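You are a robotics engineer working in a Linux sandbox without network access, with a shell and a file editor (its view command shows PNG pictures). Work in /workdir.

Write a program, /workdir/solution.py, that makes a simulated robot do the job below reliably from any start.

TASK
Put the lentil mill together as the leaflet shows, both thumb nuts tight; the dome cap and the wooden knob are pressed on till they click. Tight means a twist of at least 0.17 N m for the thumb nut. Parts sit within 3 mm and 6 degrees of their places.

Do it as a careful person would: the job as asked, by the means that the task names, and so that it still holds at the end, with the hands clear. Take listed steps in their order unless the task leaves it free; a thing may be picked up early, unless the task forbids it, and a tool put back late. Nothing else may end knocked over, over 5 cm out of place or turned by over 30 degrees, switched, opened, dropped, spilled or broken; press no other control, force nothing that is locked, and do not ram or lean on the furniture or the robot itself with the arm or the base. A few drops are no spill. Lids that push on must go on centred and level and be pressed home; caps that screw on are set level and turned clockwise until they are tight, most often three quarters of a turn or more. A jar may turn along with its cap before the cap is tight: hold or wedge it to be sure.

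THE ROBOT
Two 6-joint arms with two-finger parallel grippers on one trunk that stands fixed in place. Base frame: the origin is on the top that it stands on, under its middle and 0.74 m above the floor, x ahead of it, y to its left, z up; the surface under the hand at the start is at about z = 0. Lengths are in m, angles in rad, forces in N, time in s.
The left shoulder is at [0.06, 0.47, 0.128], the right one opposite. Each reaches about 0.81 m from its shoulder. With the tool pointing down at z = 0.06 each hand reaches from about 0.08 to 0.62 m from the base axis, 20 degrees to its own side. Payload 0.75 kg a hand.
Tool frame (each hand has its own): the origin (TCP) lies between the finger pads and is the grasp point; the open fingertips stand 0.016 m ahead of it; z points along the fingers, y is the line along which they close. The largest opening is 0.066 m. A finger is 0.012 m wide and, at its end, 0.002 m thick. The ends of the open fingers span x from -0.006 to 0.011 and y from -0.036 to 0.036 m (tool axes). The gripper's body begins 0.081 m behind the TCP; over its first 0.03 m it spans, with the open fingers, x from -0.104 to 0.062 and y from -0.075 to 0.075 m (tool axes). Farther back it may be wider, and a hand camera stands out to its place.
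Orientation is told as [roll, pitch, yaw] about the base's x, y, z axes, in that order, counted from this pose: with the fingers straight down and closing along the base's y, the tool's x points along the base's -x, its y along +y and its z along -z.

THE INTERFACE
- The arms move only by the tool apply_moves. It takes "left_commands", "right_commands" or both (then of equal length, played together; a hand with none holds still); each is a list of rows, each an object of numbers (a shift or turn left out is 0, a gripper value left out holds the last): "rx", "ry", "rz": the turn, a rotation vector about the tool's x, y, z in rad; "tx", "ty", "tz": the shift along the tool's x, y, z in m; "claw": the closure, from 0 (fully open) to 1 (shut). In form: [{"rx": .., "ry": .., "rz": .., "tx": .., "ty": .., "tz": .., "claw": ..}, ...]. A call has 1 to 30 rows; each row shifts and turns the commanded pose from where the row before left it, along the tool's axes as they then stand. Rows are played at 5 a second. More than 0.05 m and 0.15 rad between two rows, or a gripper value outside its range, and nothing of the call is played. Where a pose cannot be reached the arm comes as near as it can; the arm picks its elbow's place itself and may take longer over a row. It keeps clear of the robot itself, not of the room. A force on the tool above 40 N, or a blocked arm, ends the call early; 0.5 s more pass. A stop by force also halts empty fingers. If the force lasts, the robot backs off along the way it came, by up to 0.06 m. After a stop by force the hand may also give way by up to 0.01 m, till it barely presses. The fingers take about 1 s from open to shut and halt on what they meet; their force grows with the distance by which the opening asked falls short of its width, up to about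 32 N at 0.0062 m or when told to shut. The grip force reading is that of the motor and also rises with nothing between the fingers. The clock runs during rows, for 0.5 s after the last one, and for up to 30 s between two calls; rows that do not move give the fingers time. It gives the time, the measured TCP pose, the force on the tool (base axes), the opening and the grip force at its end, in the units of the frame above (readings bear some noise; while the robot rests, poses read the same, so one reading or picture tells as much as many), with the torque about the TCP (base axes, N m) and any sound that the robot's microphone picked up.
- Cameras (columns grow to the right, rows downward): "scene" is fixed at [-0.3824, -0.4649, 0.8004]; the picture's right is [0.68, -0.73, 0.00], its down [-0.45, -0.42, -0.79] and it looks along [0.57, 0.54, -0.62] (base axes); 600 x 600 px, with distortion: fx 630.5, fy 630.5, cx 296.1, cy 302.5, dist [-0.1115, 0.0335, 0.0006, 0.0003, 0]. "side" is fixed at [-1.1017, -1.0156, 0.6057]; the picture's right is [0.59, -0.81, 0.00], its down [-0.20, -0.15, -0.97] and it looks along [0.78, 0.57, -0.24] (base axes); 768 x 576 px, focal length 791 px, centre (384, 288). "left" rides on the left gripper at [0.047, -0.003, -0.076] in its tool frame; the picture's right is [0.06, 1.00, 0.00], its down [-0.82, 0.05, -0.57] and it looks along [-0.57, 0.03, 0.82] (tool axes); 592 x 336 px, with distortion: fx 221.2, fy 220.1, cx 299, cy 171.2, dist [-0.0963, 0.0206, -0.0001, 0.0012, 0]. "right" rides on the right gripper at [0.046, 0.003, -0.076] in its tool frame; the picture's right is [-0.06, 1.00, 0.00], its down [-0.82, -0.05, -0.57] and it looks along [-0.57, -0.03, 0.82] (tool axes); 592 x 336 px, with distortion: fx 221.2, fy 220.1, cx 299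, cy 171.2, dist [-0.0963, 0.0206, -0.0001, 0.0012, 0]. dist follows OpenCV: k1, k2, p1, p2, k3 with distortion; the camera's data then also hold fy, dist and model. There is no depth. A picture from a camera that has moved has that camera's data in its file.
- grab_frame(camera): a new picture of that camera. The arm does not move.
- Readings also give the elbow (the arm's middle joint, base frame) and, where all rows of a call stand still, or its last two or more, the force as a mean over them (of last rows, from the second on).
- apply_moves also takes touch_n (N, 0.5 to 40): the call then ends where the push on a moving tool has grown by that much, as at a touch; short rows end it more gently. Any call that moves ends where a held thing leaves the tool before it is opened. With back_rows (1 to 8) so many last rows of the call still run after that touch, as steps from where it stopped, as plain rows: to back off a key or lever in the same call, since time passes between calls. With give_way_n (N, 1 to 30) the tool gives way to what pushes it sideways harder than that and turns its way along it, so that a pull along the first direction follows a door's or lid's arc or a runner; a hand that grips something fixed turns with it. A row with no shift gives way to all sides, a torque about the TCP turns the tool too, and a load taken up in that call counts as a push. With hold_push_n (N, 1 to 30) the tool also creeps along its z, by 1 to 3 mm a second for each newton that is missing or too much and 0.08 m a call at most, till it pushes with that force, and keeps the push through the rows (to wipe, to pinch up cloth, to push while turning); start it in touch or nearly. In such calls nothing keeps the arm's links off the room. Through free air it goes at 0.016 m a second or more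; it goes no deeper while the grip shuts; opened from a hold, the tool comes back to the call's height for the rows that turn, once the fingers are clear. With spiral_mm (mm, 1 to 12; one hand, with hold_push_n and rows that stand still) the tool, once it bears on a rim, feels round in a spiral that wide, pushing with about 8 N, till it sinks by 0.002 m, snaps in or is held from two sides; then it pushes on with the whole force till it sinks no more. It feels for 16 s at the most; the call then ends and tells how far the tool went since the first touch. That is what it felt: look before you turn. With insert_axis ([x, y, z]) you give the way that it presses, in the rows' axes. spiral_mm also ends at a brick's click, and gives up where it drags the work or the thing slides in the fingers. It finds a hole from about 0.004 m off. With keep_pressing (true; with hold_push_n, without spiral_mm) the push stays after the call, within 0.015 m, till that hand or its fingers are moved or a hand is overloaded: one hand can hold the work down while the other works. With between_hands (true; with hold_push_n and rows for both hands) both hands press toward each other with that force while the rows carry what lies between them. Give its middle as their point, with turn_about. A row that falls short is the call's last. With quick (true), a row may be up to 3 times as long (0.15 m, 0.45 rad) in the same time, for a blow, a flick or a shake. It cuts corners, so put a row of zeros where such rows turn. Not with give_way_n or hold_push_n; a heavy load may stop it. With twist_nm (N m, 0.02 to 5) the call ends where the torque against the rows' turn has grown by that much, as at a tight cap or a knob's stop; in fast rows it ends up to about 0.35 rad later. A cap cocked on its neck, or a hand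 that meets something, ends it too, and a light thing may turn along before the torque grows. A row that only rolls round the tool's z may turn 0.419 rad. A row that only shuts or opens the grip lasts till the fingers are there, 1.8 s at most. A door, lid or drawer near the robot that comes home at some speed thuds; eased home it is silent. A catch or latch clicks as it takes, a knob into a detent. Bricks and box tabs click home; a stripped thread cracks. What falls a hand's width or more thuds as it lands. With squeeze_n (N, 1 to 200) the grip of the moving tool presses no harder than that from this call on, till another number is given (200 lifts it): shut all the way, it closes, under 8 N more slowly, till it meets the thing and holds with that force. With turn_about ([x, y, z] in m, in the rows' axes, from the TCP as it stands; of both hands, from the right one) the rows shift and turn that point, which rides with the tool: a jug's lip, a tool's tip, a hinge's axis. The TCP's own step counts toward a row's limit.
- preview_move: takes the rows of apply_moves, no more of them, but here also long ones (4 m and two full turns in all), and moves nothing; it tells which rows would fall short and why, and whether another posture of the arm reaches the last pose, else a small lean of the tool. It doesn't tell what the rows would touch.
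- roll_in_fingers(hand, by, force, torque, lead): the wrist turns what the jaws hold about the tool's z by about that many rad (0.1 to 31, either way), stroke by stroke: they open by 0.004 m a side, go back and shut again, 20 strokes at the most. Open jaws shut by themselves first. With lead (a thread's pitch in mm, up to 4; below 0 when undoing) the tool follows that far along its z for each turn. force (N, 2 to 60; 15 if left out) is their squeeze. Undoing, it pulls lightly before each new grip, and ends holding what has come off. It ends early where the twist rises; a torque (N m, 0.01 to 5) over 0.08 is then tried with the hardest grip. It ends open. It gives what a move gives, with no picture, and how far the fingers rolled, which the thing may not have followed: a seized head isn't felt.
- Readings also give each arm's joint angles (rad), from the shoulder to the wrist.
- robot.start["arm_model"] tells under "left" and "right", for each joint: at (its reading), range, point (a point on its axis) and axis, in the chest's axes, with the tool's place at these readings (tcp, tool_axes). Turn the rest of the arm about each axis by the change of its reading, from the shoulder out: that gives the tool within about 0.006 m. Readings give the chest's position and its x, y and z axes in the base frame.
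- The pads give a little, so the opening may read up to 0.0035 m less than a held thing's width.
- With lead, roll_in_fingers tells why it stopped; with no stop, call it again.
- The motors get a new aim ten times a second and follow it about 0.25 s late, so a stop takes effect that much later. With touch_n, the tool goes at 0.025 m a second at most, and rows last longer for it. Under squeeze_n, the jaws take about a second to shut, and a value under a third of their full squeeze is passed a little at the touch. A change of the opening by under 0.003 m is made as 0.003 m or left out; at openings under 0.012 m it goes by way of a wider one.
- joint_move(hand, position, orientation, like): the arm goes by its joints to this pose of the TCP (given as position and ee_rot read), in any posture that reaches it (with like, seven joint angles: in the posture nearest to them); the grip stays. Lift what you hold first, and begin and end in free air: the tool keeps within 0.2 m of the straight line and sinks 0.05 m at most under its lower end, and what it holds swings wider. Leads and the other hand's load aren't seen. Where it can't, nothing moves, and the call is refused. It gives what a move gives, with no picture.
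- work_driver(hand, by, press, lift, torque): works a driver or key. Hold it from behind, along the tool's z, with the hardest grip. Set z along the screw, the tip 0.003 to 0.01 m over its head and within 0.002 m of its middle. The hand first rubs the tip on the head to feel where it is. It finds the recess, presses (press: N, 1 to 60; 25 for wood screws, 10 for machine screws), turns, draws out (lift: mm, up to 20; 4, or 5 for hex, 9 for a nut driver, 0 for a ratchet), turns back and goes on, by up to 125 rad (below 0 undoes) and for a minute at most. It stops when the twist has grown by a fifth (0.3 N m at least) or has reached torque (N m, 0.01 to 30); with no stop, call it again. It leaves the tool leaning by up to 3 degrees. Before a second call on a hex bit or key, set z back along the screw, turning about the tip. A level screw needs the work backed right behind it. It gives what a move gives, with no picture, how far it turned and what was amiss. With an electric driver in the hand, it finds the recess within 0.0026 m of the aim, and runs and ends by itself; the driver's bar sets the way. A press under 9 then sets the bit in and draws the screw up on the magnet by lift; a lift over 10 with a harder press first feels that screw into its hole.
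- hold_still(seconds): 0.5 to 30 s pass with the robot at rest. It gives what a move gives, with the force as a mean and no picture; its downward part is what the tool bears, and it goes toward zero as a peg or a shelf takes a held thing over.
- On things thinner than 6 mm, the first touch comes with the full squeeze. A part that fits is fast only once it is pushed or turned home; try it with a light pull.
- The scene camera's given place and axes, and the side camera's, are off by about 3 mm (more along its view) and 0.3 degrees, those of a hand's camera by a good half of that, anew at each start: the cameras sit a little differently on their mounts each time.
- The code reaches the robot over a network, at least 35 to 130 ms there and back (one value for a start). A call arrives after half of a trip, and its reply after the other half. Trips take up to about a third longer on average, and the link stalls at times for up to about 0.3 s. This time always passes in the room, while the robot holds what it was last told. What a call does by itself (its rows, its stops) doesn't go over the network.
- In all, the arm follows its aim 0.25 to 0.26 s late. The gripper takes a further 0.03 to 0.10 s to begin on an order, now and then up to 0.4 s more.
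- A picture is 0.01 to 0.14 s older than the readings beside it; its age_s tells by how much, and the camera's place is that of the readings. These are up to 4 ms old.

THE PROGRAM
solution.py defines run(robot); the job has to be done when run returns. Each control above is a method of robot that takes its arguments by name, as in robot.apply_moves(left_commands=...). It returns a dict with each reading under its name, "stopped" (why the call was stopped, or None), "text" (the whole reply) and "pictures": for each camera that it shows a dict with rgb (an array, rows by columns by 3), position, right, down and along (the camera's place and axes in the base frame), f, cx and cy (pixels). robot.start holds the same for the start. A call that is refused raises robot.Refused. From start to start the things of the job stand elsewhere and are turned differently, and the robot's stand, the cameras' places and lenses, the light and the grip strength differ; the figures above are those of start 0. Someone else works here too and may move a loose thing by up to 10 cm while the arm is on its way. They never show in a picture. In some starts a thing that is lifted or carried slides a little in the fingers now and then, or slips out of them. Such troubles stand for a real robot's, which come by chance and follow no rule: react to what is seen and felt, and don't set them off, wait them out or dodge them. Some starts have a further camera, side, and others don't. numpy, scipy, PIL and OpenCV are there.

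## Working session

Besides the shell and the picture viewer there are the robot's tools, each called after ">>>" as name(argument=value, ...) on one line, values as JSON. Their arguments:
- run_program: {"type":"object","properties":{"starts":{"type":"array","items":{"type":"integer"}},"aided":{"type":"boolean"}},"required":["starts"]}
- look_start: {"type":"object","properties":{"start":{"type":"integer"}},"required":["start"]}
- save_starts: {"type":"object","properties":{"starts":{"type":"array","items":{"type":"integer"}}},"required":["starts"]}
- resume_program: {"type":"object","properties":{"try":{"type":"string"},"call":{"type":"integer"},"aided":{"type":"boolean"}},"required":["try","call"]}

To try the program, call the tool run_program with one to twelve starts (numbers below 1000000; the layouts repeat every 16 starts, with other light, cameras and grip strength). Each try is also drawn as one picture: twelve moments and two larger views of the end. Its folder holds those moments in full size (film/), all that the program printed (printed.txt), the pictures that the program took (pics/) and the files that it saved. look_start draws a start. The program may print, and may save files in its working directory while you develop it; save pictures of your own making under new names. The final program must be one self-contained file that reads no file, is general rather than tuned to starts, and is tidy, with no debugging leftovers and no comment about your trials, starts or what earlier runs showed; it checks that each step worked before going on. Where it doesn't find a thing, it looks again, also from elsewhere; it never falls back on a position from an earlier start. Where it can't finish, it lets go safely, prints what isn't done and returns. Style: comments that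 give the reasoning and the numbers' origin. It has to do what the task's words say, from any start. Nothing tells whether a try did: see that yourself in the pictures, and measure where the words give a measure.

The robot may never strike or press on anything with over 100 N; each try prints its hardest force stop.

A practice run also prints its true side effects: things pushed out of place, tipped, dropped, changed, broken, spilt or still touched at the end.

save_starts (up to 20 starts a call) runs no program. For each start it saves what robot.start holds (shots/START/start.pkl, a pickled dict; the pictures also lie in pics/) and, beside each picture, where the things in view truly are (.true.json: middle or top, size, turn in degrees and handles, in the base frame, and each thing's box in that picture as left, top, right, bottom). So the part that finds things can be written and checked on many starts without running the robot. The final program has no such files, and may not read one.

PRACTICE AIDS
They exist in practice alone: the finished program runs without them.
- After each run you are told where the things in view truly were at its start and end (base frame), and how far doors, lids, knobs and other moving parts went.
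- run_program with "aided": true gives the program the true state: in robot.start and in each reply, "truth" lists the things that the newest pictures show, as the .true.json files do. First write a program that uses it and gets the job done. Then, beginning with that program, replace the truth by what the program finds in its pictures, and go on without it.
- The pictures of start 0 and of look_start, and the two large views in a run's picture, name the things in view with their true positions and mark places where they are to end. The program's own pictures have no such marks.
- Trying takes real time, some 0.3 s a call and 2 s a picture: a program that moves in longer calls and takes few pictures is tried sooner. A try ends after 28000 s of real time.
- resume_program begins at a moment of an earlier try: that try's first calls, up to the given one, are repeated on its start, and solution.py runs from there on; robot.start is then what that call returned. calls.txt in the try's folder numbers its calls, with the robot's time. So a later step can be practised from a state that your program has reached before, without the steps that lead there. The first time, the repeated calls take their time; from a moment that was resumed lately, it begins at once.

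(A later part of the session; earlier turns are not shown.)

View /workdir/tmp/a.png

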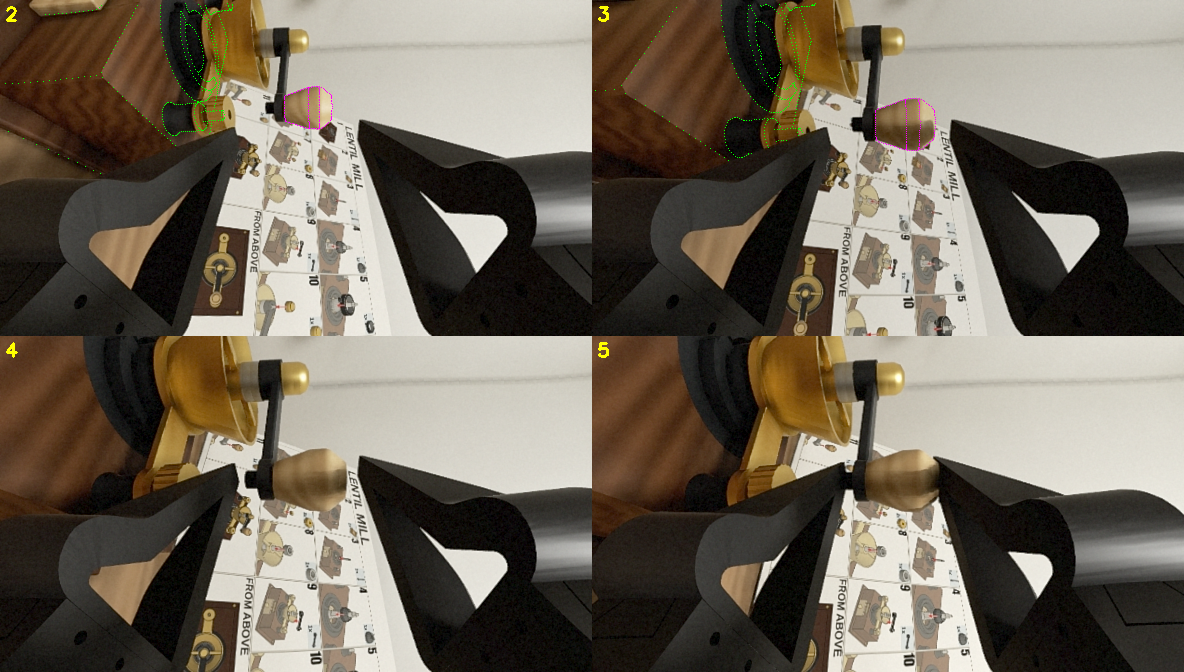

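```bash
cd /workdir && ls && wc -l src/*.py && cat build.sh && cat src/a_geom.py src/b_models.py
```

```text
bias.py
big.py
build.sh
dev.py
devlog.py
droop.py
e1.py
e2.py
e3.py
e4.py
e5.py
e6.py
e7.py
embed.py
fing1.py
fr1.py
fr2.py
k_fit.py
kin0.py
lib0.py
lib1.py
lib2.py
m_fit.py
m_fit2.py
m_try.py
mill_all.py
mill_xy.py
noise.py
pics
pm.py
r1.py
rep.py
runs
shots
show.sh
sim.py
solution.py
src
start0
t1.py
t2.py
t3.py
t4.py
t5.py
t6.py
tab.py
tmp
vw.py
  249 src/a_geom.py
  145 src/b_models.py
  193 src/c_vision.py
   83 src/d_kin.py
   84 src/e_rig.py
  229 src/f_arm.py
  157 src/g_plan.py
  113 src/i_hand.py
  436 src/j_job.py
 1689 total
#!/bin/sh
cat src/[a-y]_*.py devlog.py $1 > solution.py
import numpy as np
import cv2
from scipy.optimize import linear_sum_assignment
from scipy.spatial import ConvexHull, cKDTree
from scipy.spatial.transform import Rotation

MM = 0.001
UP = np.array([0.0, 0.0, 1.0])


# ----------------------------------------------------------------------------
# Poses: 4 x 4 matrices, lengths in m
# ----------------------------------------------------------------------------

def turn(vector):
    return cv2.Rodrigues(np.asarray(vector, float).reshape(3, 1))[0]


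def turn_vector(R):
    sine = np.array([R[2, 1] - R[1, 2], R[0, 2] - R[2, 0], R[1, 0] - R[0, 1]]) / 2
    size, cosine = np.sqrt(sine @ sine), (np.trace(R) - 1) / 2
    return sine * np.arctan2(size, cosine) / (size + 1e-300) if cosine > -0.9 else Rotation.from_matrix(R).as_rotvec()


def frame(position=(0, 0, 0), R=None, yaw=0.0):
    T = np.eye(4)
    T[:3, :3] = turn([0, 0, yaw]) if R is None else R
    T[:3, 3] = position
    return T


def inverse(T):
    return frame(-T[:3, :3].T @ T[:3, 3], T[:3, :3].T)


def apply(T, points):
    return np.asarray(points) @ T[:3, :3].T + T[:3, 3]


def nudge(T, step):
    """T shifted by step[:3] and turned about its own origin by step[3:], in the parent's axes."""
    return frame(T[:3, 3] + step[:3], turn(step[3:6]) @ T[:3, :3])


def gap(A, B):
    """The step for which nudge(B, step) is A."""
    return np.r_[A[:3, 3] - B[:3, 3], turn_vector(A[:3, :3] @ B[:3, :3].T)]


def yaw_of(T):
    return np.arctan2(T[1, 0] - T[0, 1], T[0, 0] + T[1, 1])


def lean_of(T):
    return np.arccos(np.clip(T[2, 2], -1, 1))


def wrap(angle, period=2 * np.pi):
    return (angle + period / 2) % period - period / 2


def unit(v):
    v = np.asarray(v, float)
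    return v / (np.linalg.norm(v, axis=-1, keepdims=True) + 1e-12)


# ----------------------------------------------------------------------------
# Shapes: each gives points on its visible edges and tells what it hides.
# They are written in mm and kept in m.
# ----------------------------------------------------------------------------

def line_points(a, b, pitch):
    a, b = np.array(a, float), np.array(b, float)
    n = max(1, int(np.linalg.norm(b - a) / pitch + 0.37))
    s = (np.arange(n)[:, None] + 0.5) / n
    return (a + s * (b - a)) * MM, np.tile(unit(b - a), (n, 1))


class Wire:
    """Edges that hide nothing: the rim of a hole, a label."""

    def __init__(self, points, closed=True, pitch=1.5):
        ends = list(points[1:]) + ([points[0]] if closed else [])
        pieces = [line_points(a, b, pitch) for a, b in zip(points, ends)]
        self.points, self.tangents = (np.vstack(x) for x in zip(*pieces))

    def edges(self, eye):
        return self.points, self.tangents

    def hides(self, points, eye):
        return np.zeros(len(points), bool)


class Block(Wire):
    """A box from corner low to corner high.

    skip names faces (as '-z') whose edges do not show. What lies within bore
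    of the z axis stands in a well, and is not hidden by the box.
    """

    def __init__(self, low, high, pitch=3.0, skip=(), bore=0.0):
        self.low, self.high, self.bore = np.array(low) * MM, np.array(high) * MM, bore * MM
        pieces = []
        for k in range(3):
            i, j = (k + 1) % 3, (k + 2) % 3
            for si, sj in ((0, 0), (0, 1), (1, 0), (1, 1)):
                if '-+'[si] + 'xyz'[i] in skip or '-+'[sj] + 'xyz'[j] in skip:
                    continue
                a = np.zeros(3)
                a[i], a[j], a[k] = (low, high)[si][i], (low, high)[sj][j], low[k]
                b = a.copy()
                b[k] = high[k]
                pieces.append(line_points(a, b, pitch))
        pieces.append((np.zeros((0, 3)), np.zeros((0, 3))))
        self.points, self.tangents = (np.vstack(x) for x in zip(*pieces))

    def hides(self, points, eye):
        ray = eye - points + 1e-12
        a, b = (self.low + 0.1 * MM - points) / ray, (self.high - 0.1 * MM - points) / ray
        enter, leave = np.minimum(a, b).max(1), np.maximum(a, b).min(1)
        return (leave > np.maximum(enter, 0)) & (enter < 1) & (np.hypot(*points.T[:2]) >= self.bore)


class Lathe:
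    """A body of revolution about z from a profile of (radius, z) corners.

    rims lists the corners that show as circles (all, if None). slot cuts away
    |y| < slot. place moves the whole body.
    """

    def __init__(self, profile, rims=None, pitch=1.5, slot=0.0, place=None):
        profile = np.array(profile, float)
        self.slot, self.place = slot * MM, np.eye(4) if place is None else place
        points, tangents = [np.zeros((0, 3))], [np.zeros((0, 3))]
        for r, z in profile[list(range(len(profile)) if rims is None else rims)]:
            if r > 0:
                n = max(12, 4 * int(np.pi * r / pitch / 2 + 0.37))
                a = (np.arange(n) + 0.5) * 2 * np.pi / n
                ring = np.c_[r * np.cos(a), r * np.sin(a), np.full(n, z)]
                keep = np.abs(ring[:, 1]) >= slot
                points.append(ring[keep] * MM)
                tangents.append(np.c_[-np.sin(a), np.cos(a), 0 * a][keep])
        self.points, self.tangents = np.vstack(points), np.vstack(tangents)
        self.a, self.b = profile[:-1] * MM, profile[1:] * MM
        # Outline points ride on the walls that rise; each has its radius, height and slope.
        walls = [np.zeros((0, 3))]
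        for a, b in zip(profile[:-1], profile[1:]):
            if b[1] - a[1] > 0.2:
                n = max(1, int(np.linalg.norm(b - a) / pitch + 0.37))
                s = (np.arange(n)[:, None] + 0.5) / n
                walls.append(np.c_[(a + s * (b - a)) * MM, np.full(n, (b[0] - a[0]) / (b[1] - a[1]))])
        self.walls = np.vstack(walls)

    def edges(self, eye):
        eye = apply(inverse(self.place), eye)
        r, z, slope = self.walls.T
        cosine = (r + slope * (eye[2] - z)) / (np.hypot(eye[0], eye[1]) + 1e-9)
        points, tangents = [self.points], [self.tangents]
        for side in (-1, 1):
            a = np.arctan2(eye[1], eye[0]) + side * np.arccos(np.clip(cosine, -1, 1))
            # A wall seen from within its cone has no outline: such points go onto the axis with no tangent.
            real = (np.abs(cosine) < 1)[:, None]
            points.append(np.c_[r * np.cos(a), r * np.sin(a), z] * np.where(real, 1, [0, 0, 1]))
            tangents.append(unit(np.c_[slope * np.cos(a), slope * np.sin(a), 1 + 0 * a]) * real)
        return apply(self.place, np.vstack(points)), np.vstack(tangents) @ self.place[:3, :3].T

    def hides(self, points, eye):
        back = inverse(self.place)
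        points = apply(back, points)
        ray = unit(apply(back, eye) - points)
        x, y, z = points.T[:, :, None]
        dx, dy, dz = ray.T[:, :, None]
        (r0, z0), (r1, z1) = self.a.T, self.b.T
        flat = np.abs(z1 - z0) < 1e-7
        slope = (r1 - r0) / np.where(flat, 1, z1 - z0)
        radius = r0 + slope * (z - z0)
        A = dx * dx + dy * dy - (slope * dz) ** 2 + 1e-12
        B = x * dx + y * dy - radius * slope * dz
        square = B * B - A * (x * x + y * y - radius * radius)
        root = np.sqrt(np.maximum(square, 0))
        hidden = np.zeros(len(points), bool)
        for s in ((-B - root) / A, (-B + root) / A):
            s = np.where(flat, (z0 - z) / (dz + 1e-12), s)
            rr, zz = np.hypot(x + s * dx, y + s * dy), z + s * dz
            on = np.where(flat, (rr - r0) * (rr - r1) < 0, (square > 0) & ((zz - z0) * (zz - z1) < 0))
            hidden |= (on & (s > 0.4 * MM) & (np.abs(y + s * dy) >= self.slot)).any(1)
        return hidden


class Plate(Wire):
    """A flat bar along x, from bar[0] to bar[1] and bar[2] to either side, with discs (x, radius) on it."""

    def __init__(self, bar, discs, low, high, pitch=1.5, bore=0.0):
        self.bar, self.discs, self.bore = np.array(bar) * MM, np.array(discs) * MM, bore * MM
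        self.low, self.high = low * MM, high * MM
        shapes = [Wire([(bar[i], side * bar[2], z) for i, side in ((0, -1), (1, -1), (1, 1), (0, 1))], pitch=pitch)
                  for z in (low, high)]
        for x, radius in discs:
            shapes.append(Lathe([(radius, low), (radius, high)], pitch=pitch))
            shapes[-1].points += (x * MM, 0, 0)
        self.points, self.tangents = np.vstack([s.points for s in shapes]), np.vstack([s.tangents for s in shapes])

    def covers(self, points, margin):
        x, y = points[..., 0], points[..., 1]
        inside = (x > self.bar[0] + margin) & (x < self.bar[1] - margin) & (np.abs(y) < self.bar[2] - margin)
        for centre, radius in self.discs:
            inside |= np.hypot(x - centre, y) < radius - margin
        return inside

    def edges(self, eye):
        return self.points, self.tangents * ~self.covers(self.points, 0.05 * MM)[:, None]

    def hides(self, points, eye):
        ray = eye - points
        levels = np.linspace(self.low, self.high, 5)[1:, None]
        s = (levels - points[:, 2]) / (ray[:, 2] + 1e-12)
        crossed = (self.covers(points + s[..., None] * ray, 0.05 * MM) & (s > 1e-4) & (s < 1)).any(0)
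        return crossed & (np.hypot(*points.T[:2]) >= self.bore)


class Model:
    """A rigid thing made of shapes."""

    def __init__(self, *shapes):
        self.shapes = shapes

    def edges(self, eye):
        return tuple(np.vstack(x) for x in zip(*(s.edges(eye) for s in self.shapes)))

    def hides(self, points, eye):
        hidden = np.zeros(len(points), bool)
        for shape in self.shapes:
            hidden[~hidden] = shape.hides(points[~hidden], eye)
        return hidden

    def cloud(self):
        """Points some 4 mm apart on all edges and outlines, to keep the hands clear of."""
        points = np.vstack([self.edges(np.array(eye, float))[0] for eye in ((9, 0, 0), (0, 9, 0), (6, 6, 0), (6, -6, 0))])
        return points[np.unique(np.round(points / (4 * MM)), axis=0, return_index=True)[1]]


def square(half, z):
    return [(half, half, z), (-half, half, z), (-half, -half, z), (half, -half, z)]


def lattice(x, y, z, pitch=0.012):
    """Points that fill a box; each of x, y, z is a value or a (low, high) pair, in m."""
    spans = [np.linspace(np.min(s), np.max(s), 1 + int(np.ceil(np.ptp(s) / pitch))) for s in (x, y, z)]
    return np.stack(np.meshgrid(*spans), -1).reshape(-1, 3)


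# ----------------------------------------------------------------------------
# The mill and its parts, in mm as measured in close pictures. Each frame has z
# up from the thing's foot. The mill's x runs from the drawer's side to the
# back, its y along the two studs.
# ----------------------------------------------------------------------------

PLINTH = 8.0           # also the floor of the drawer's opening
DECK = 66.0            # top of the wooden body
FRONT = -52.0
STUD_Y = 70.0
POST_TOP = DECK + 20   # the hopper's ears lie here
STUD_TOP = DECK + 34.8
BEARING = DECK - 10    # the spindle's shoulder stands here
BLOCK_TOP = 17.0       # and here in its wooden block
CRANK_LENGTH = 64.0


def mill_model():
    shapes = [
        Block((FRONT, -85, PLINTH), (-FRONT, 85, DECK), skip=('-z',), bore=20),
        Block((-61.5, -97.3, 0), (61.5, 97.3, PLINTH), skip=('+z',), pitch=6),
        Lathe([(41.9, DECK), (17.8, DECK), (17.8, DECK - 20)], rims=[0, 1], pitch=2.5),
        Lathe([(33, DECK), (33, DECK + 8), (26, DECK + 8), (26, DECK)], rims=[1, 2], slot=5, pitch=2.5),
        Lathe([(9, BEARING), (5.3, BEARING)]),
        Wire([(FRONT - 0.3, y, DECK + z) for y, z in ((22.2, -16.4), (22.2, -3.9), (-22.2, -3.9), (-22.2, -16.4))],
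             pitch=2.5),
        Wire([(FRONT, y, z) for y, z in ((31, PLINTH), (31, 41.8), (-31, 41.8), (-31, PLINTH))], False, 2.5)]
    for side in (-1, 1):
        shapes.append(Lathe([(10.8, DECK), (8.8, DECK + 4), (8.9, POST_TOP + 0.2), (3, POST_TOP + 0.2), (3, STUD_TOP),
                             (0, STUD_TOP)], rims=[0, 2, 4], place=frame((0, side * STUD_Y * MM, 0))))
        shapes += [Wire([(end * 32.6, side * 5, DECK + 8), (end * 25.6, side * 5, DECK + 8)], False)
                   for end in (-1, 1)]
    return Model(*shapes)


def drawer_model():
    """Origin behind the front plate; x runs toward the back."""
    return Model(
        Block((0, -28.1, 0), (87.2, -23.9, 31.8), skip=('+y', '-x', '+x')),
        Block((0, 23.9, 0), (87.2, 28.1, 31.8), skip=('-y', '-x', '+x')),
        Block((83, -28.1, 0), (87.2, 28.1, 31.8), skip=('-x',)),
        Wire([(3.8, -23.9, 31.8), (83, -23.9, 31.8), (83, 23.9, 31.8), (3.8, 23.9, 31.8)], pitch=3),
        Block((-5.6, -32.7, 0), (0, 32.7, 37.7)),
        Lathe([(4.5, 5.6), (4.5, 15.1), (8.4, 15.1), (8.4, 22.5), (0, 22.5)], rims=[2, 3],
              place=frame((0, 0, 19 * MM), turn((0, -np.pi / 2, 0)))))


def spindle_model():
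    """Origin under its shoulder; a 12 mm journal reaches below that."""
    return Model(
        Lathe([(8, 0), (8, 10), (0, 10)], rims=[0, 1], pitch=1),
        Block((-5, -5, 10), (5, 5, 25.9), 1),
        Lathe([(5, 25.9), (5, 76.3), (0, 76.3)], rims=[1]),
        Block((-3.5, -3.5, 76.3), (3.5, 3.5, 86.7), 1),
        Lathe([(2.3, 88.2), (2.3, 95.5), (1.8, 96), (0, 96)], rims=[0, 2], pitch=0.8))


def hopper_model():
    """The ears lie along x, the hub's two spokes along y."""
    ears = (-STUD_Y, STUD_Y)
    return Model(
        Lathe([(22.5, 3.5), (22.2, 12), (36.1, 36), (33.9, 36), (19.5, 12), (18.9, 3.5), (18.9, 0)],
              rims=[0, 2, 3, 5], pitch=2),
        Plate((*ears, 8.9), [(-STUD_Y, 12.1), (0, 27), (STUD_Y, 12.1)], 0, 3.5, 2, bore=19.4),
        Lathe([(9.6, 26.2), (9.6, 36), (5.4, 36), (5.4, 26.2)], rims=[0, 1, 2]),
        *[Lathe([(3.35, 3.5), (3.35, 0)], rims=[0], place=frame((x * MM, 0, 0))) for x in ears],
        *[Block((-2.5, y, 31), (2.5, y + 20.4, 34.5), 2, skip=('-y', '+y')) for y in (-30, 9.6)])


def ring_model():
    """The lugs lie along x."""
    return Model(Lathe([(23.9, 0), (23.9, 19.9), (18.9, 19.9), (15.7, 0)]),
                 Block((23.9, -4, 0), (31, 4, 6.8), 1.2, skip=('-x',)),
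                 Block((-31, -4, 0), (-23.9, 4, 6.8), 1.2, skip=('+x',)))


def crank_model():
    """Origin in the square hole; x runs toward the pin."""
    return Model(Plate((0, CRANK_LENGTH, 5.5), [(0, 10.5), (CRANK_LENGTH, 8.9)], 0, 11.5),
                 Wire(square(3.72, 11.5), pitch=1),
                 Lathe([(3.4, 11.5), (3.4, 24), (2.3, 25), (0, 25)], rims=[0, 2], pitch=1,
                       place=frame((CRANK_LENGTH * MM, 0, 0))))


def tube_model(outer, inner, height):
    return Model(Lathe([(outer, 0), (outer, height), (inner, height), (inner, 0)], rims=[0, 1, 2], pitch=1))


MILL = mill_model()
BLOCK = Model(Lathe([(27, -BLOCK_TOP), (27, 0), (0, 0)], rims=[0, 1], pitch=2))


class Kind:
    """A sort of part, and how it is held.

    fold is the order of its symmetry about z (0: round). The pads close on hold,
    across width, with the fingertips no lower than floor. spins lists the hand's
    headings in the part's frame, where only some will do. rest is the height of
    its frame where it lies about.
    """

    def __init__(self, name, model, fold, hold, width, floor, spins=None, rest=0.0):
        self.name, self.model, self.fold, self.spins = name, model, fold, spins
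        self.hold, self.width, self.floor, self.rest = np.array(hold) * MM, width * MM, floor * MM, rest * MM
        self.cloud = model.cloud()
        self.height = self.cloud[:, 2].max()

    def turns(self, step=np.pi / 12):
        """The turns about z that leave it looking the same."""
        return np.arange(0, 2 * np.pi - 1e-6, 2 * np.pi / self.fold if self.fold else step)


DRAWER = Kind('flour drawer', drawer_model(), 1, (21, 0, 20), 56.2, 10, (0, np.pi))
SPINDLE = Kind('spindle', spindle_model(), 4, (0, 0, 58), 10, 40, rest=BLOCK_TOP)
CONE = Kind('cone burr', Model(Lathe([(14.3, 0), (14, 10), (10.2, 20), (0, 20)], rims=[0, 2]),
                               Wire(square(5.2, 20), pitch=1)), 4, (0, 0, 8), 28.3, 2.5)
RING = Kind('ring burr', ring_model(), 2, (0, 0, 15), 47.8, 10)
HOPPER = Kind('hopper', hopper_model(), 2, (0, 0, 30), 19.2, 24, (np.pi / 2, -np.pi / 2))
NUT = Kind('thumb nut', tube_model(11.85, 2.9, 15), 0, (0, 0, 15), 23.7, 8)
COLLAR = Kind('spacer collar', tube_model(10.55, 5.15, 9.8), 0, (0, 0, 7), 21, 2)
CRANK = Kind('mill crank', crank_model(), 1, (22, 0, 8), 11, 2.5, (0, np.pi))
CAP = Kind('dome cap', Model(Lathe([(8.45, 0), (8.5, 7.4), (8.3, 10.3), (5.8, 12.9), (3.7, 14.3), (0, 14.8)],
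                                   rims=[0], pitch=0.5)), 0, (0, 0, 6), 17, 2)
KNOB = Kind('wooden knob', Model(Lathe([(8.2, 0), (10.2, 6.4), (13.1, 15.1), (13.4, 21.4), (12.6, 23.7), (8, 29.2),
                                        (0, 29.2)], rims=[0, 2, 3, 5], pitch=1)), 0, (0, 0, 18), 26.6, 11)


def seat(x, y, z, yaw=0.0):
    return frame(np.array([x, y, z]) * MM, yaw=yaw)


# The leaflet's steps, with each part's place in the mill's frame. The crank points at the right-hand stud.
STEPS = [(DRAWER, seat(FRONT, 0, PLINTH)),
         (SPINDLE, seat(0, 0, BEARING)),
         (CONE, seat(0, 0, DECK)),
         (RING, seat(0, 0, DECK)),
         (HOPPER, seat(0, 0, POST_TOP, np.pi / 2)),
         (NUT, seat(0, STUD_Y, POST_TOP + 3.5)),
         (NUT, seat(0, -STUD_Y, POST_TOP + 3.5)),
         (COLLAR, seat(0, 0, POST_TOP + 36)),
         (CRANK, seat(0, 0, BEARING + 76.3, -np.pi / 2)),
         (CAP, seat(0, 0, BEARING + 88)),
         (KNOB, seat(0, -CRANK_LENGTH, BEARING + 88, -np.pi / 2))]
```

```bash
cd /workdir && cat src/c_vision.py src/d_kin.py src/e_rig.py
```

```text
# ----------------------------------------------------------------------------
# Pictures, and fitting a model's edges to them
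# ----------------------------------------------------------------------------

# Two convex hulls (blade, knuckle) that cover a finger as its camera sees it:
# mm in the tool's frame, y counted outward from the finger's inner face.
FINGER_HULLS = ([(8, -0.5, 17), (-4, 0.5, 13.6), (-26.6, 6.9, -59.7), (14.5, 3, -55), (18, 32, -44), (-14, 35, -58)],
                [(24, 8, -44), (25.4, 32, -45), (-2, 51, -51), (8, 34, -72), (-15, 10, -66)])


class Shot:
    """One picture. pose is the camera's believed pose in the base frame."""

    def __init__(self, picture):
        self.rgb = picture['rgb']
        self.image = cv2.GaussianBlur(self.rgb.astype(np.float32), (0, 0), 0.6)
        self.focal = np.array([picture['f'], picture.get('fy', picture['f'])], float)
        self.centre = np.array([picture['cx'], picture['cy']], float)
        self.dist = np.array(picture.get('dist', np.zeros(5)), float)
        u, _, v = np.linalg.svd(np.array([picture['right'], picture['down'], picture['along']], float).T)
        self.pose = frame(picture['position'], u @ v)
        self.free = np.ones(self.rgb.shape[:2], bool)
        self.fields = {}

    def project(self, points):
        """Pixels of points given in the camera's frame."""
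        depth = np.maximum(points[..., 2], 0.01)
        x, y = points[..., 0] / depth, points[..., 1] / depth
        k1, k2, p1, p2 = self.dist[:4]
        r2 = x * x + y * y
        k = 1 + np.minimum(r2, 4) * (k1 + k2 * np.minimum(r2, 4))
        return np.stack([x * k + 2 * p1 * x * y + p2 * (r2 + 2 * x * x),
                         y * k + 2 * p2 * x * y + p1 * (r2 + 2 * y * y)], -1) * self.focal + self.centre

    def shows(self, pixels, margin=3):
        height, width = self.free.shape
        u, v = pixels[..., 0], pixels[..., 1]
        inside = (u > margin) & (u < width - 1 - margin) & (v > margin) & (v < height - 1 - margin)
        return inside & self.free[np.clip(v + 0.5, 0, height - 1).astype(int),
                                  np.clip(u + 0.5, 0, width - 1).astype(int)]

    def mask_fingers(self, tool, opening):
        """Marks what the fingers cover; tool is the tool's pose in the camera's frame."""
        covered = np.zeros(self.free.shape, np.uint8)
        s = np.linspace(0, 1, 5)[:, None, None]
        for side in (-1, 1):
            for hull in FINGER_HULLS:
                corners = np.array(hull) * [MM, side * MM, MM] + [0, side * opening / 2, 0]
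                i, j = np.triu_indices(len(corners), 1)
                pixels = self.project(apply(tool, (corners[i] * s + corners[j] * (1 - s)).reshape(-1, 3)))
                cv2.fillConvexPoly(covered, cv2.convexHull(np.round(pixels).astype(np.int32)), 1)
        self.free = cv2.dilate(covered, np.ones((5, 5), np.uint8)) == 0

    def directions(self, blur):
        """Edge strength (0 to 1) times the cosine and sine of twice the edge normal's angle."""
        if blur not in self.fields:
            gx, gy = (cv2.Sobel(self.image, cv2.CV_32F, *d, scale=0.125) for d in ((1, 0), (0, 1)))
            xx, yy, xy = (gx * gx).sum(2), (gy * gy).sum(2), (gx * gy).sum(2)
            floor = (2.5 + 0.045 * np.linalg.norm(self.image, axis=2)) ** 2
            field = np.dstack([xx - yy, 2 * xy]) * (self.free / (xx + yy + floor))[..., None]
            self.fields[blur] = cv2.GaussianBlur(field.astype(np.float32), (0, 0), blur)
        return self.fields[blur]

    def sample(self, pixels):
        pixels = pixels.astype(np.float32)
        return cv2.remap(self.image, pixels[..., 0], pixels[..., 1], cv2.INTER_LINEAR,
                         borderMode=cv2.BORDER_REPLICATE)


class Outline:
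    """The edge points of a model that a shot should show, with the model at pose in the camera's frame."""

    def __init__(self, shot, model, pose, others=()):
        self.shot = shot
        eye = inverse(pose)[:3, 3]
        points, tangents = model.edges(eye)
        seen = apply(pose, points)
        pixels = shot.project(seen)
        along = shot.project(seen + tangents @ pose[:3, :3].T * 0.1 * MM) - pixels
        full = 0.1 * MM * shot.focal[0] / np.maximum(seen[:, 2], 0.01)
        keep = (seen[:, 2] > 0.02) & shot.shows(pixels) & (np.linalg.norm(along, axis=1) > 0.2 * full)
        keep[keep] = ~model.hides(points[keep], eye)
        for other, place in others:
            back = inverse(place)
            keep[keep] = ~other.hides(apply(back, seen[keep]), back[:3, 3])
        self.index = np.flatnonzero(keep)
        self.points, self.pixels = points[keep], pixels[keep]
        self.along = unit(along[keep])
        self.normals = self.along[:, ::-1] * [1, -1]

    def measure(self, reach):
        """Steps in brightness or colour across each edge point, within reach px: offsets and strengths."""
        s = np.arange(-reach - 1.0, reach + 1.01, 0.5)
        line = self.pixels[:, None] + s[:, None] * self.normals[:, None]
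        profile = sum(self.shot.sample(line + k * self.along[:, None]) for k in (-1.2, 0, 1.2)) / 3
        step = np.linalg.norm(profile[:, 2:] - profile[:, :-2], axis=2)
        a, b, c = step[:, :-2], step[:, 1:-1], step[:, 2:]
        peak = (b > a) & (b >= c) & self.shot.shows(line[:, 2:-2], 1)
        offsets = s[2:-2] + 0.25 * (a - c) / np.minimum(a - 2 * b + c, -1e-6) * peak
        # Grain and wood figure both grow with brightness, so a step counts relative to it.
        strength = b / (2.5 + 0.045 * np.linalg.norm(profile[:, 2:-2], axis=2)) * peak
        return offsets, strength

    def match(self, reach):
        """For each point the likeliest edge: its offset in px and a weight from 0 to 1."""
        offsets, strength = self.measure(reach)
        trust = strength ** 2 / (strength ** 2 + 1.0)
        best = (trust * np.exp(-1.0 * (offsets / reach) ** 2)).argmax(1)
        rows = np.arange(len(best))
        return offsets[rows, best], trust[rows, best]

    def slide(self, reach, blur=0.8):
        """How well the points lie on like-directed edges, for every shift of up to reach px."""
        field = cv2.copyMakeBorder(self.shot.directions(blur), reach, reach, reach, reach, cv2.BORDER_CONSTANT)
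        nx, ny = self.normals.T
        wanted = np.c_[nx * nx - ny * ny, 2 * nx * ny].astype(np.float32)
        cells = np.round(self.pixels).astype(int)
        low, high = cells.min(0), cells.max(0) + 1
        stencil = np.zeros((high[1] - low[1], high[0] - low[0], 2), np.float32)
        np.add.at(stencil, (cells[:, 1] - low[1], cells[:, 0] - low[0]), wanted)
        patch = field[low[1]:high[1] + 2 * reach, low[0]:high[0] + 2 * reach]
        return cv2.matchTemplate(patch, stencil, cv2.TM_CCORR) / len(cells)


def pose_rows(outline, pose):
    """How far each edge point moves across its edge (px) with nudge(pose, step)."""
    arms = outline.points @ pose[:3, :3].T
    seen = arms + pose[:3, 3]
    base = outline.shot.project(seen)
    shift = np.stack([((outline.shot.project(seen + 1e-5 * e) - base) * outline.normals).sum(1)
                      for e in np.eye(3)], 1) / 1e-5
    return np.hstack([shift, np.cross(arms, shift)])


def belief(shot, shift, spin, axes=None):
    """Prior information for a pose in the camera's frame, from its spread along the base's (or other) axes."""
    spread = np.r_[np.broadcast_to(shift, 3), np.broadcast_to(spin, 3)]
    B = np.kron(np.eye(2), shot.pose[:3, :3] if axes is None else axes)
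    return B.T @ np.diag(spread ** -2.0) @ B


class Sight:
    """A model fitted to a shot, starting from pose (camera's frame) and drawn toward prior by info.

    score is the share of the expected edges that the picture bears out.
    """

    def __init__(self, shot, model, pose, info, prior=None, others=(), reaches=(4, 3, 2, 2)):
        prior = pose if prior is None else prior
        self.shot, self.model, self.score, self.count = shot, model, 0.0, 0
        self.pose, self.info, self.pull = pose, np.zeros((6, 6)), np.zeros(6)
        for reach in reaches:
            outline = Outline(shot, model, self.pose, others)
            if len(outline.points) < 12:
                self.score = 0.0
                return
            offsets, trust = outline.match(reach)
            J, step = pose_rows(outline, self.pose), np.zeros(6)
            # Edges scatter by 0.25 px, but neighbours err alike: each counts as good to 1 px only.
            for width in (reach, reach / 2, reach / 3):
                weight = trust / (1 + ((offsets - J @ step) / width) ** 2) ** 2
                self.info = J.T @ (J * weight[:, None])
                step = np.linalg.solve(self.info + info, J.T @ (weight * offsets) - info @ gap(self.pose, prior))
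            self.pose = nudge(self.pose, step)
            left = offsets - J @ step
            self.pull = J.T @ (weight * left)
            self.score, self.count = float(np.mean(trust * np.exp(-(left / 0.7) ** 2))), len(left)

    @property
    def place(self):
        return self.shot.pose @ self.pose


WIDE = (8, 6, 4, 3, 2, 2)   # px; for a large thing whose size in the picture is unsure


def seek(shot, model, guesses, info, reach, others=(), tries=2, reaches=(4, 3, 2, 2)):
    """Slides each guess (base frame) over the shot by up to reach px, and fits the best few."""
    found = []
    for guess in guesses:
        pose = inverse(shot.pose) @ guess
        outline = Outline(shot, model, pose, others)
        if len(outline.points) >= 12:
            scores = outline.slide(reach)
            row, column = np.unravel_index(scores.argmax(), scores.shape)
            found.append((scores[row, column], outline, pose, np.array([column, row]) - reach))
    sights = []
    for _, outline, pose, shift in sorted(found, key=lambda f: -f[0])[:tries]:
        J = pose_rows(outline, pose)
        step = np.linalg.solve(J.T @ J + info, J.T @ (outline.normals @ shift))
        sights.append(Sight(shot, model, nudge(pose, step), info, pose, others, reaches))
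    return max(sights, key=lambda s: s.score, default=None)

# ----------------------------------------------------------------------------
# Arm kinematics
# ----------------------------------------------------------------------------

HAND_DOWN = np.diag([-1.0, 1.0, -1.0])
JOINTS = [0, 1, 3, 4, 5, 6]  # the readings list a seventh, fixed joint


def hand_axes(yaw=0.0, pitch=0.0, roll=0.0):
    return turn((0, 0, yaw)) @ turn((0, pitch, 0)) @ turn((roll, 0, 0)) @ HAND_DOWN


class Chain:
    """Forward and inverse kinematics from the robot's own arm model."""

    def __init__(self, start, side):
        model = start['arm_model'][side]
        chest = frame(start['chest position'], np.array(start['chest axes'], float).T)
        self.at = np.array(model['at'], float)[JOINTS]
        self.range = np.array(model['range'], float)[JOINTS]
        self.axes = unit(np.array(model['axis'], float)[JOINTS]) @ chest[:3, :3].T
        self.pivots = apply(chest, np.array(model['point'], float)[JOINTS])
        u, _, v = np.linalg.svd(np.array(model['tool_axes'], float).T)
        self.tool = chest @ frame(model['tcp'], u @ v)
        self.shoulder = self.pivots[1]
        self.senses = np.where([1, 0, 0, 1, 0, 1], np.sign(self.axes[0, 2]), 1)   # the arms mirror each other

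    def links(self, q):
        """The tool's pose, and each joint's axis and pivot."""
        R, p = np.eye(3), np.zeros(3)
        axes, pivots = np.empty((6, 3)), np.empty((6, 3))
        for i in range(6):
            axes[i], pivots[i] = R @ self.axes[i], R @ self.pivots[i] + p
            R = R @ turn(self.axes[i] * (q[i] - self.at[i]))
            p = pivots[i] - R @ self.pivots[i]
        return frame(p, R) @ self.tool, axes, pivots

    def forward(self, q):
        return self.links(q)[0]

    def jacobian(self, q):
        T, axes, pivots = self.links(q)
        return T, np.vstack([np.cross(axes, T[:3, 3] - pivots).T, axes.T])

    def outline(self, goal, wrist=1):
        """Joint angles for the pose goal in closed form, elbow up and the wrist bent down (1) or up (-1), or None.

        The lengths are those of the arm model: the elbow lies 0.3 m up and 0.0595 m ahead of the
        shoulder, the wrist 0.3 m from the elbow and the TCP 0.1997 m from the wrist.
        """
        upper, bend, fore = np.hypot(0.3, 0.0595), np.arctan2(0.0595, 0.3), 0.3
        x, y, z = goal[:3, 3] - 0.1997 * goal[:3, 2] - self.shoulder
        cosine = (x * x + y * y + z * z - upper ** 2 - fore ** 2) / (2 * upper * fore)
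        if abs(cosine) >= 1:
            return None
        bearing, fold = np.arctan2(y, x), np.arccos(cosine)
        shoulder = np.arctan2(np.hypot(x, y), z) - np.arctan2(fore * np.sin(fold), upper + fore * cosine) - bend
        M = turn((0, -shoulder - fold - bend, 0)) @ turn((0, 0, -bearing)) @ goal[:3, :3]
        return self.senses * np.array([bearing, shoulder, fold + bend, np.arctan2(*(wrist * M[1::-1, 2])),
                                       wrist * np.arccos(np.clip(M[2, 2], -1, 1)),
                                       np.arctan2(wrist * M[2, 1], -wrist * M[2, 0])])

    def solve(self, goal, q):
        """Joint angles near q for the pose goal, or None."""
        q = np.array(q, float)
        for _ in range(40):
            T, J = self.jacobian(q)
            error = gap(goal, T)
            if np.abs(error).max() < 2e-6:
                return q
            step = np.linalg.solve(J.T @ J + 1e-6 * np.eye(6), J.T @ error)
            q += step * min(1.0, 0.4 / np.abs(step).max())
        return None


def read_pose(reply, side):
    roll, pitch, yaw = reply[side + '_ee_rot']
    return frame(reply[side + '_position'], hand_axes(yaw, pitch, roll))


def read_joints(reply, side):
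    return np.array(reply[side + '_joint angles'], float)[JOINTS]

# ----------------------------------------------------------------------------
# Calibration: the mill is screwed down, so it serves as the yardstick for the
# joints' zero errors, their sag and the seat of each hand's camera.
# ----------------------------------------------------------------------------

SIDES = ('left', 'right')


class Rig:
    """True poses from joint readings, and the mill's pose, refined with each sight of the mill."""

    # Per arm: 6 zero errors (told as 2 to 6 degrees in all), sag of shoulder, elbow
    # and wrist (rad per N m), the camera's shift and turn. Then the mill's x, y, z, yaw.
    ARM_SPREAD = np.r_[np.radians([1.5, 1, 1, 3, 1.5, 3]), 0.001, 0.002, 0.01, [2 * MM] * 3, np.radians([0.2] * 3)]
    SPREAD = np.r_[ARM_SPREAD, ARM_SPREAD, 0.006, 0.006, 0.0003, 0.01]

    def __init__(self, start):
        self.chains = {side: Chain(start, side) for side in SIDES}
        self.mounts = {side: inverse(self.chains[side].tool) @ Shot(start['pictures'][side]).pose for side in SIDES}
        self.x = np.zeros(len(self.SPREAD))
        self.mill_guess = None
        self.sights = []

    def errors(self, side):
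        return self.x[15 * SIDES.index(side):][:15]

    @property
    def mill(self):
        return nudge(self.mill_guess, np.r_[self.x[30:33], 0, 0, self.x[33]])

    def sag_rows(self, side, q):
        """Each joint's turn per unit of the three sags, under the weights of a light arm's links."""
        T, axes, pivots = self.chains[side].links(q)
        centres = [(pivots[1] + pivots[2]) / 2, (pivots[2] + pivots[4]) / 2, 0.6 * pivots[4] + 0.4 * T[:3, 3]]
        rows = np.zeros((6, 3))
        for joint, link in ((1, 0), (2, 1), (3, 2), (4, 2)):
            lever = (np.array(centres[link:]) - pivots[joint]).sum(0)
            rows[joint, link] = 7.0 * (lever[0] * axes[joint][1] - lever[1] * axes[joint][0])
        return rows

    def offsets(self, side, q):
        errors = self.errors(side)
        return errors[:6] + self.sag_rows(side, q) @ errors[6:9]

    def tool(self, side, q):
        return self.chains[side].forward(q + self.offsets(side, q))

    def mount(self, side):
        return nudge(self.mounts[side], self.errors(side)[9:])

    def place(self, shot):
        """Gives a hand camera's shot its true pose by the present calibration."""
        shot.tool = self.tool(shot.side, shot.q)
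        shot.pose = shot.tool @ self.mount(shot.side)
        shot.mask_fingers(inverse(self.mount(shot.side)), shot.opening)

    def learn(self, sight):
        shot = sight.shot
        # A single posture strays from the model by about 0.15 mm and 0.05 degrees.
        stray = np.diag(np.r_[[0.15 * MM] * 3, np.radians([0.05] * 3)] ** 2)
        info = np.linalg.solve(np.eye(6) + sight.info @ stray, sight.info)
        self.sights.append((shot.side, shot.q, self.sag_rows(shot.side, shot.q), sight.pose, info))
        for rounds in range(4 if len(self.sights) < 12 else 2):
            H, g = np.diag(self.SPREAD ** -2.0), -self.x / self.SPREAD ** 2
            for side, q, sag, seen, info in self.sights:
                miss, J = self.compare(side, q, sag, seen)
                weight = 1 / (1 + miss @ info @ miss / 30) if rounds else 1 / (1 + miss @ info @ miss / 30) ** 0.5
                H += weight * J.T @ info @ J
                g += weight * J.T @ info @ miss
            self.x += np.linalg.solve(H, g)

    def compare(self, side, q, sag, seen):
        """The mill as seen less the mill as expected (camera's frame), and how the latter moves with x."""
        errors, mill = self.errors(side), self.mill
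        tool, axes, pivots = self.chains[side].links(q + errors[:6] + sag @ errors[6:9])
        camera = tool @ self.mount(side)
        origin, R = mill[:3, 3], tool[:3, :3]
        joints = np.vstack([np.cross(axes, origin - pivots).T, axes.T])
        J = np.zeros((6, len(self.x)))
        J[:, 15 * SIDES.index(side):][:, :15] = -np.hstack([
            joints, joints @ sag, np.vstack([R, 0 * R]), np.vstack([np.cross(R.T, origin - camera[:3, 3]).T, R])])
        J[[0, 1, 2, 5], [30, 31, 32, 33]] = 1
        return gap(seen, inverse(camera) @ mill), np.kron(np.eye(2), camera[:3, :3].T) @ J
```

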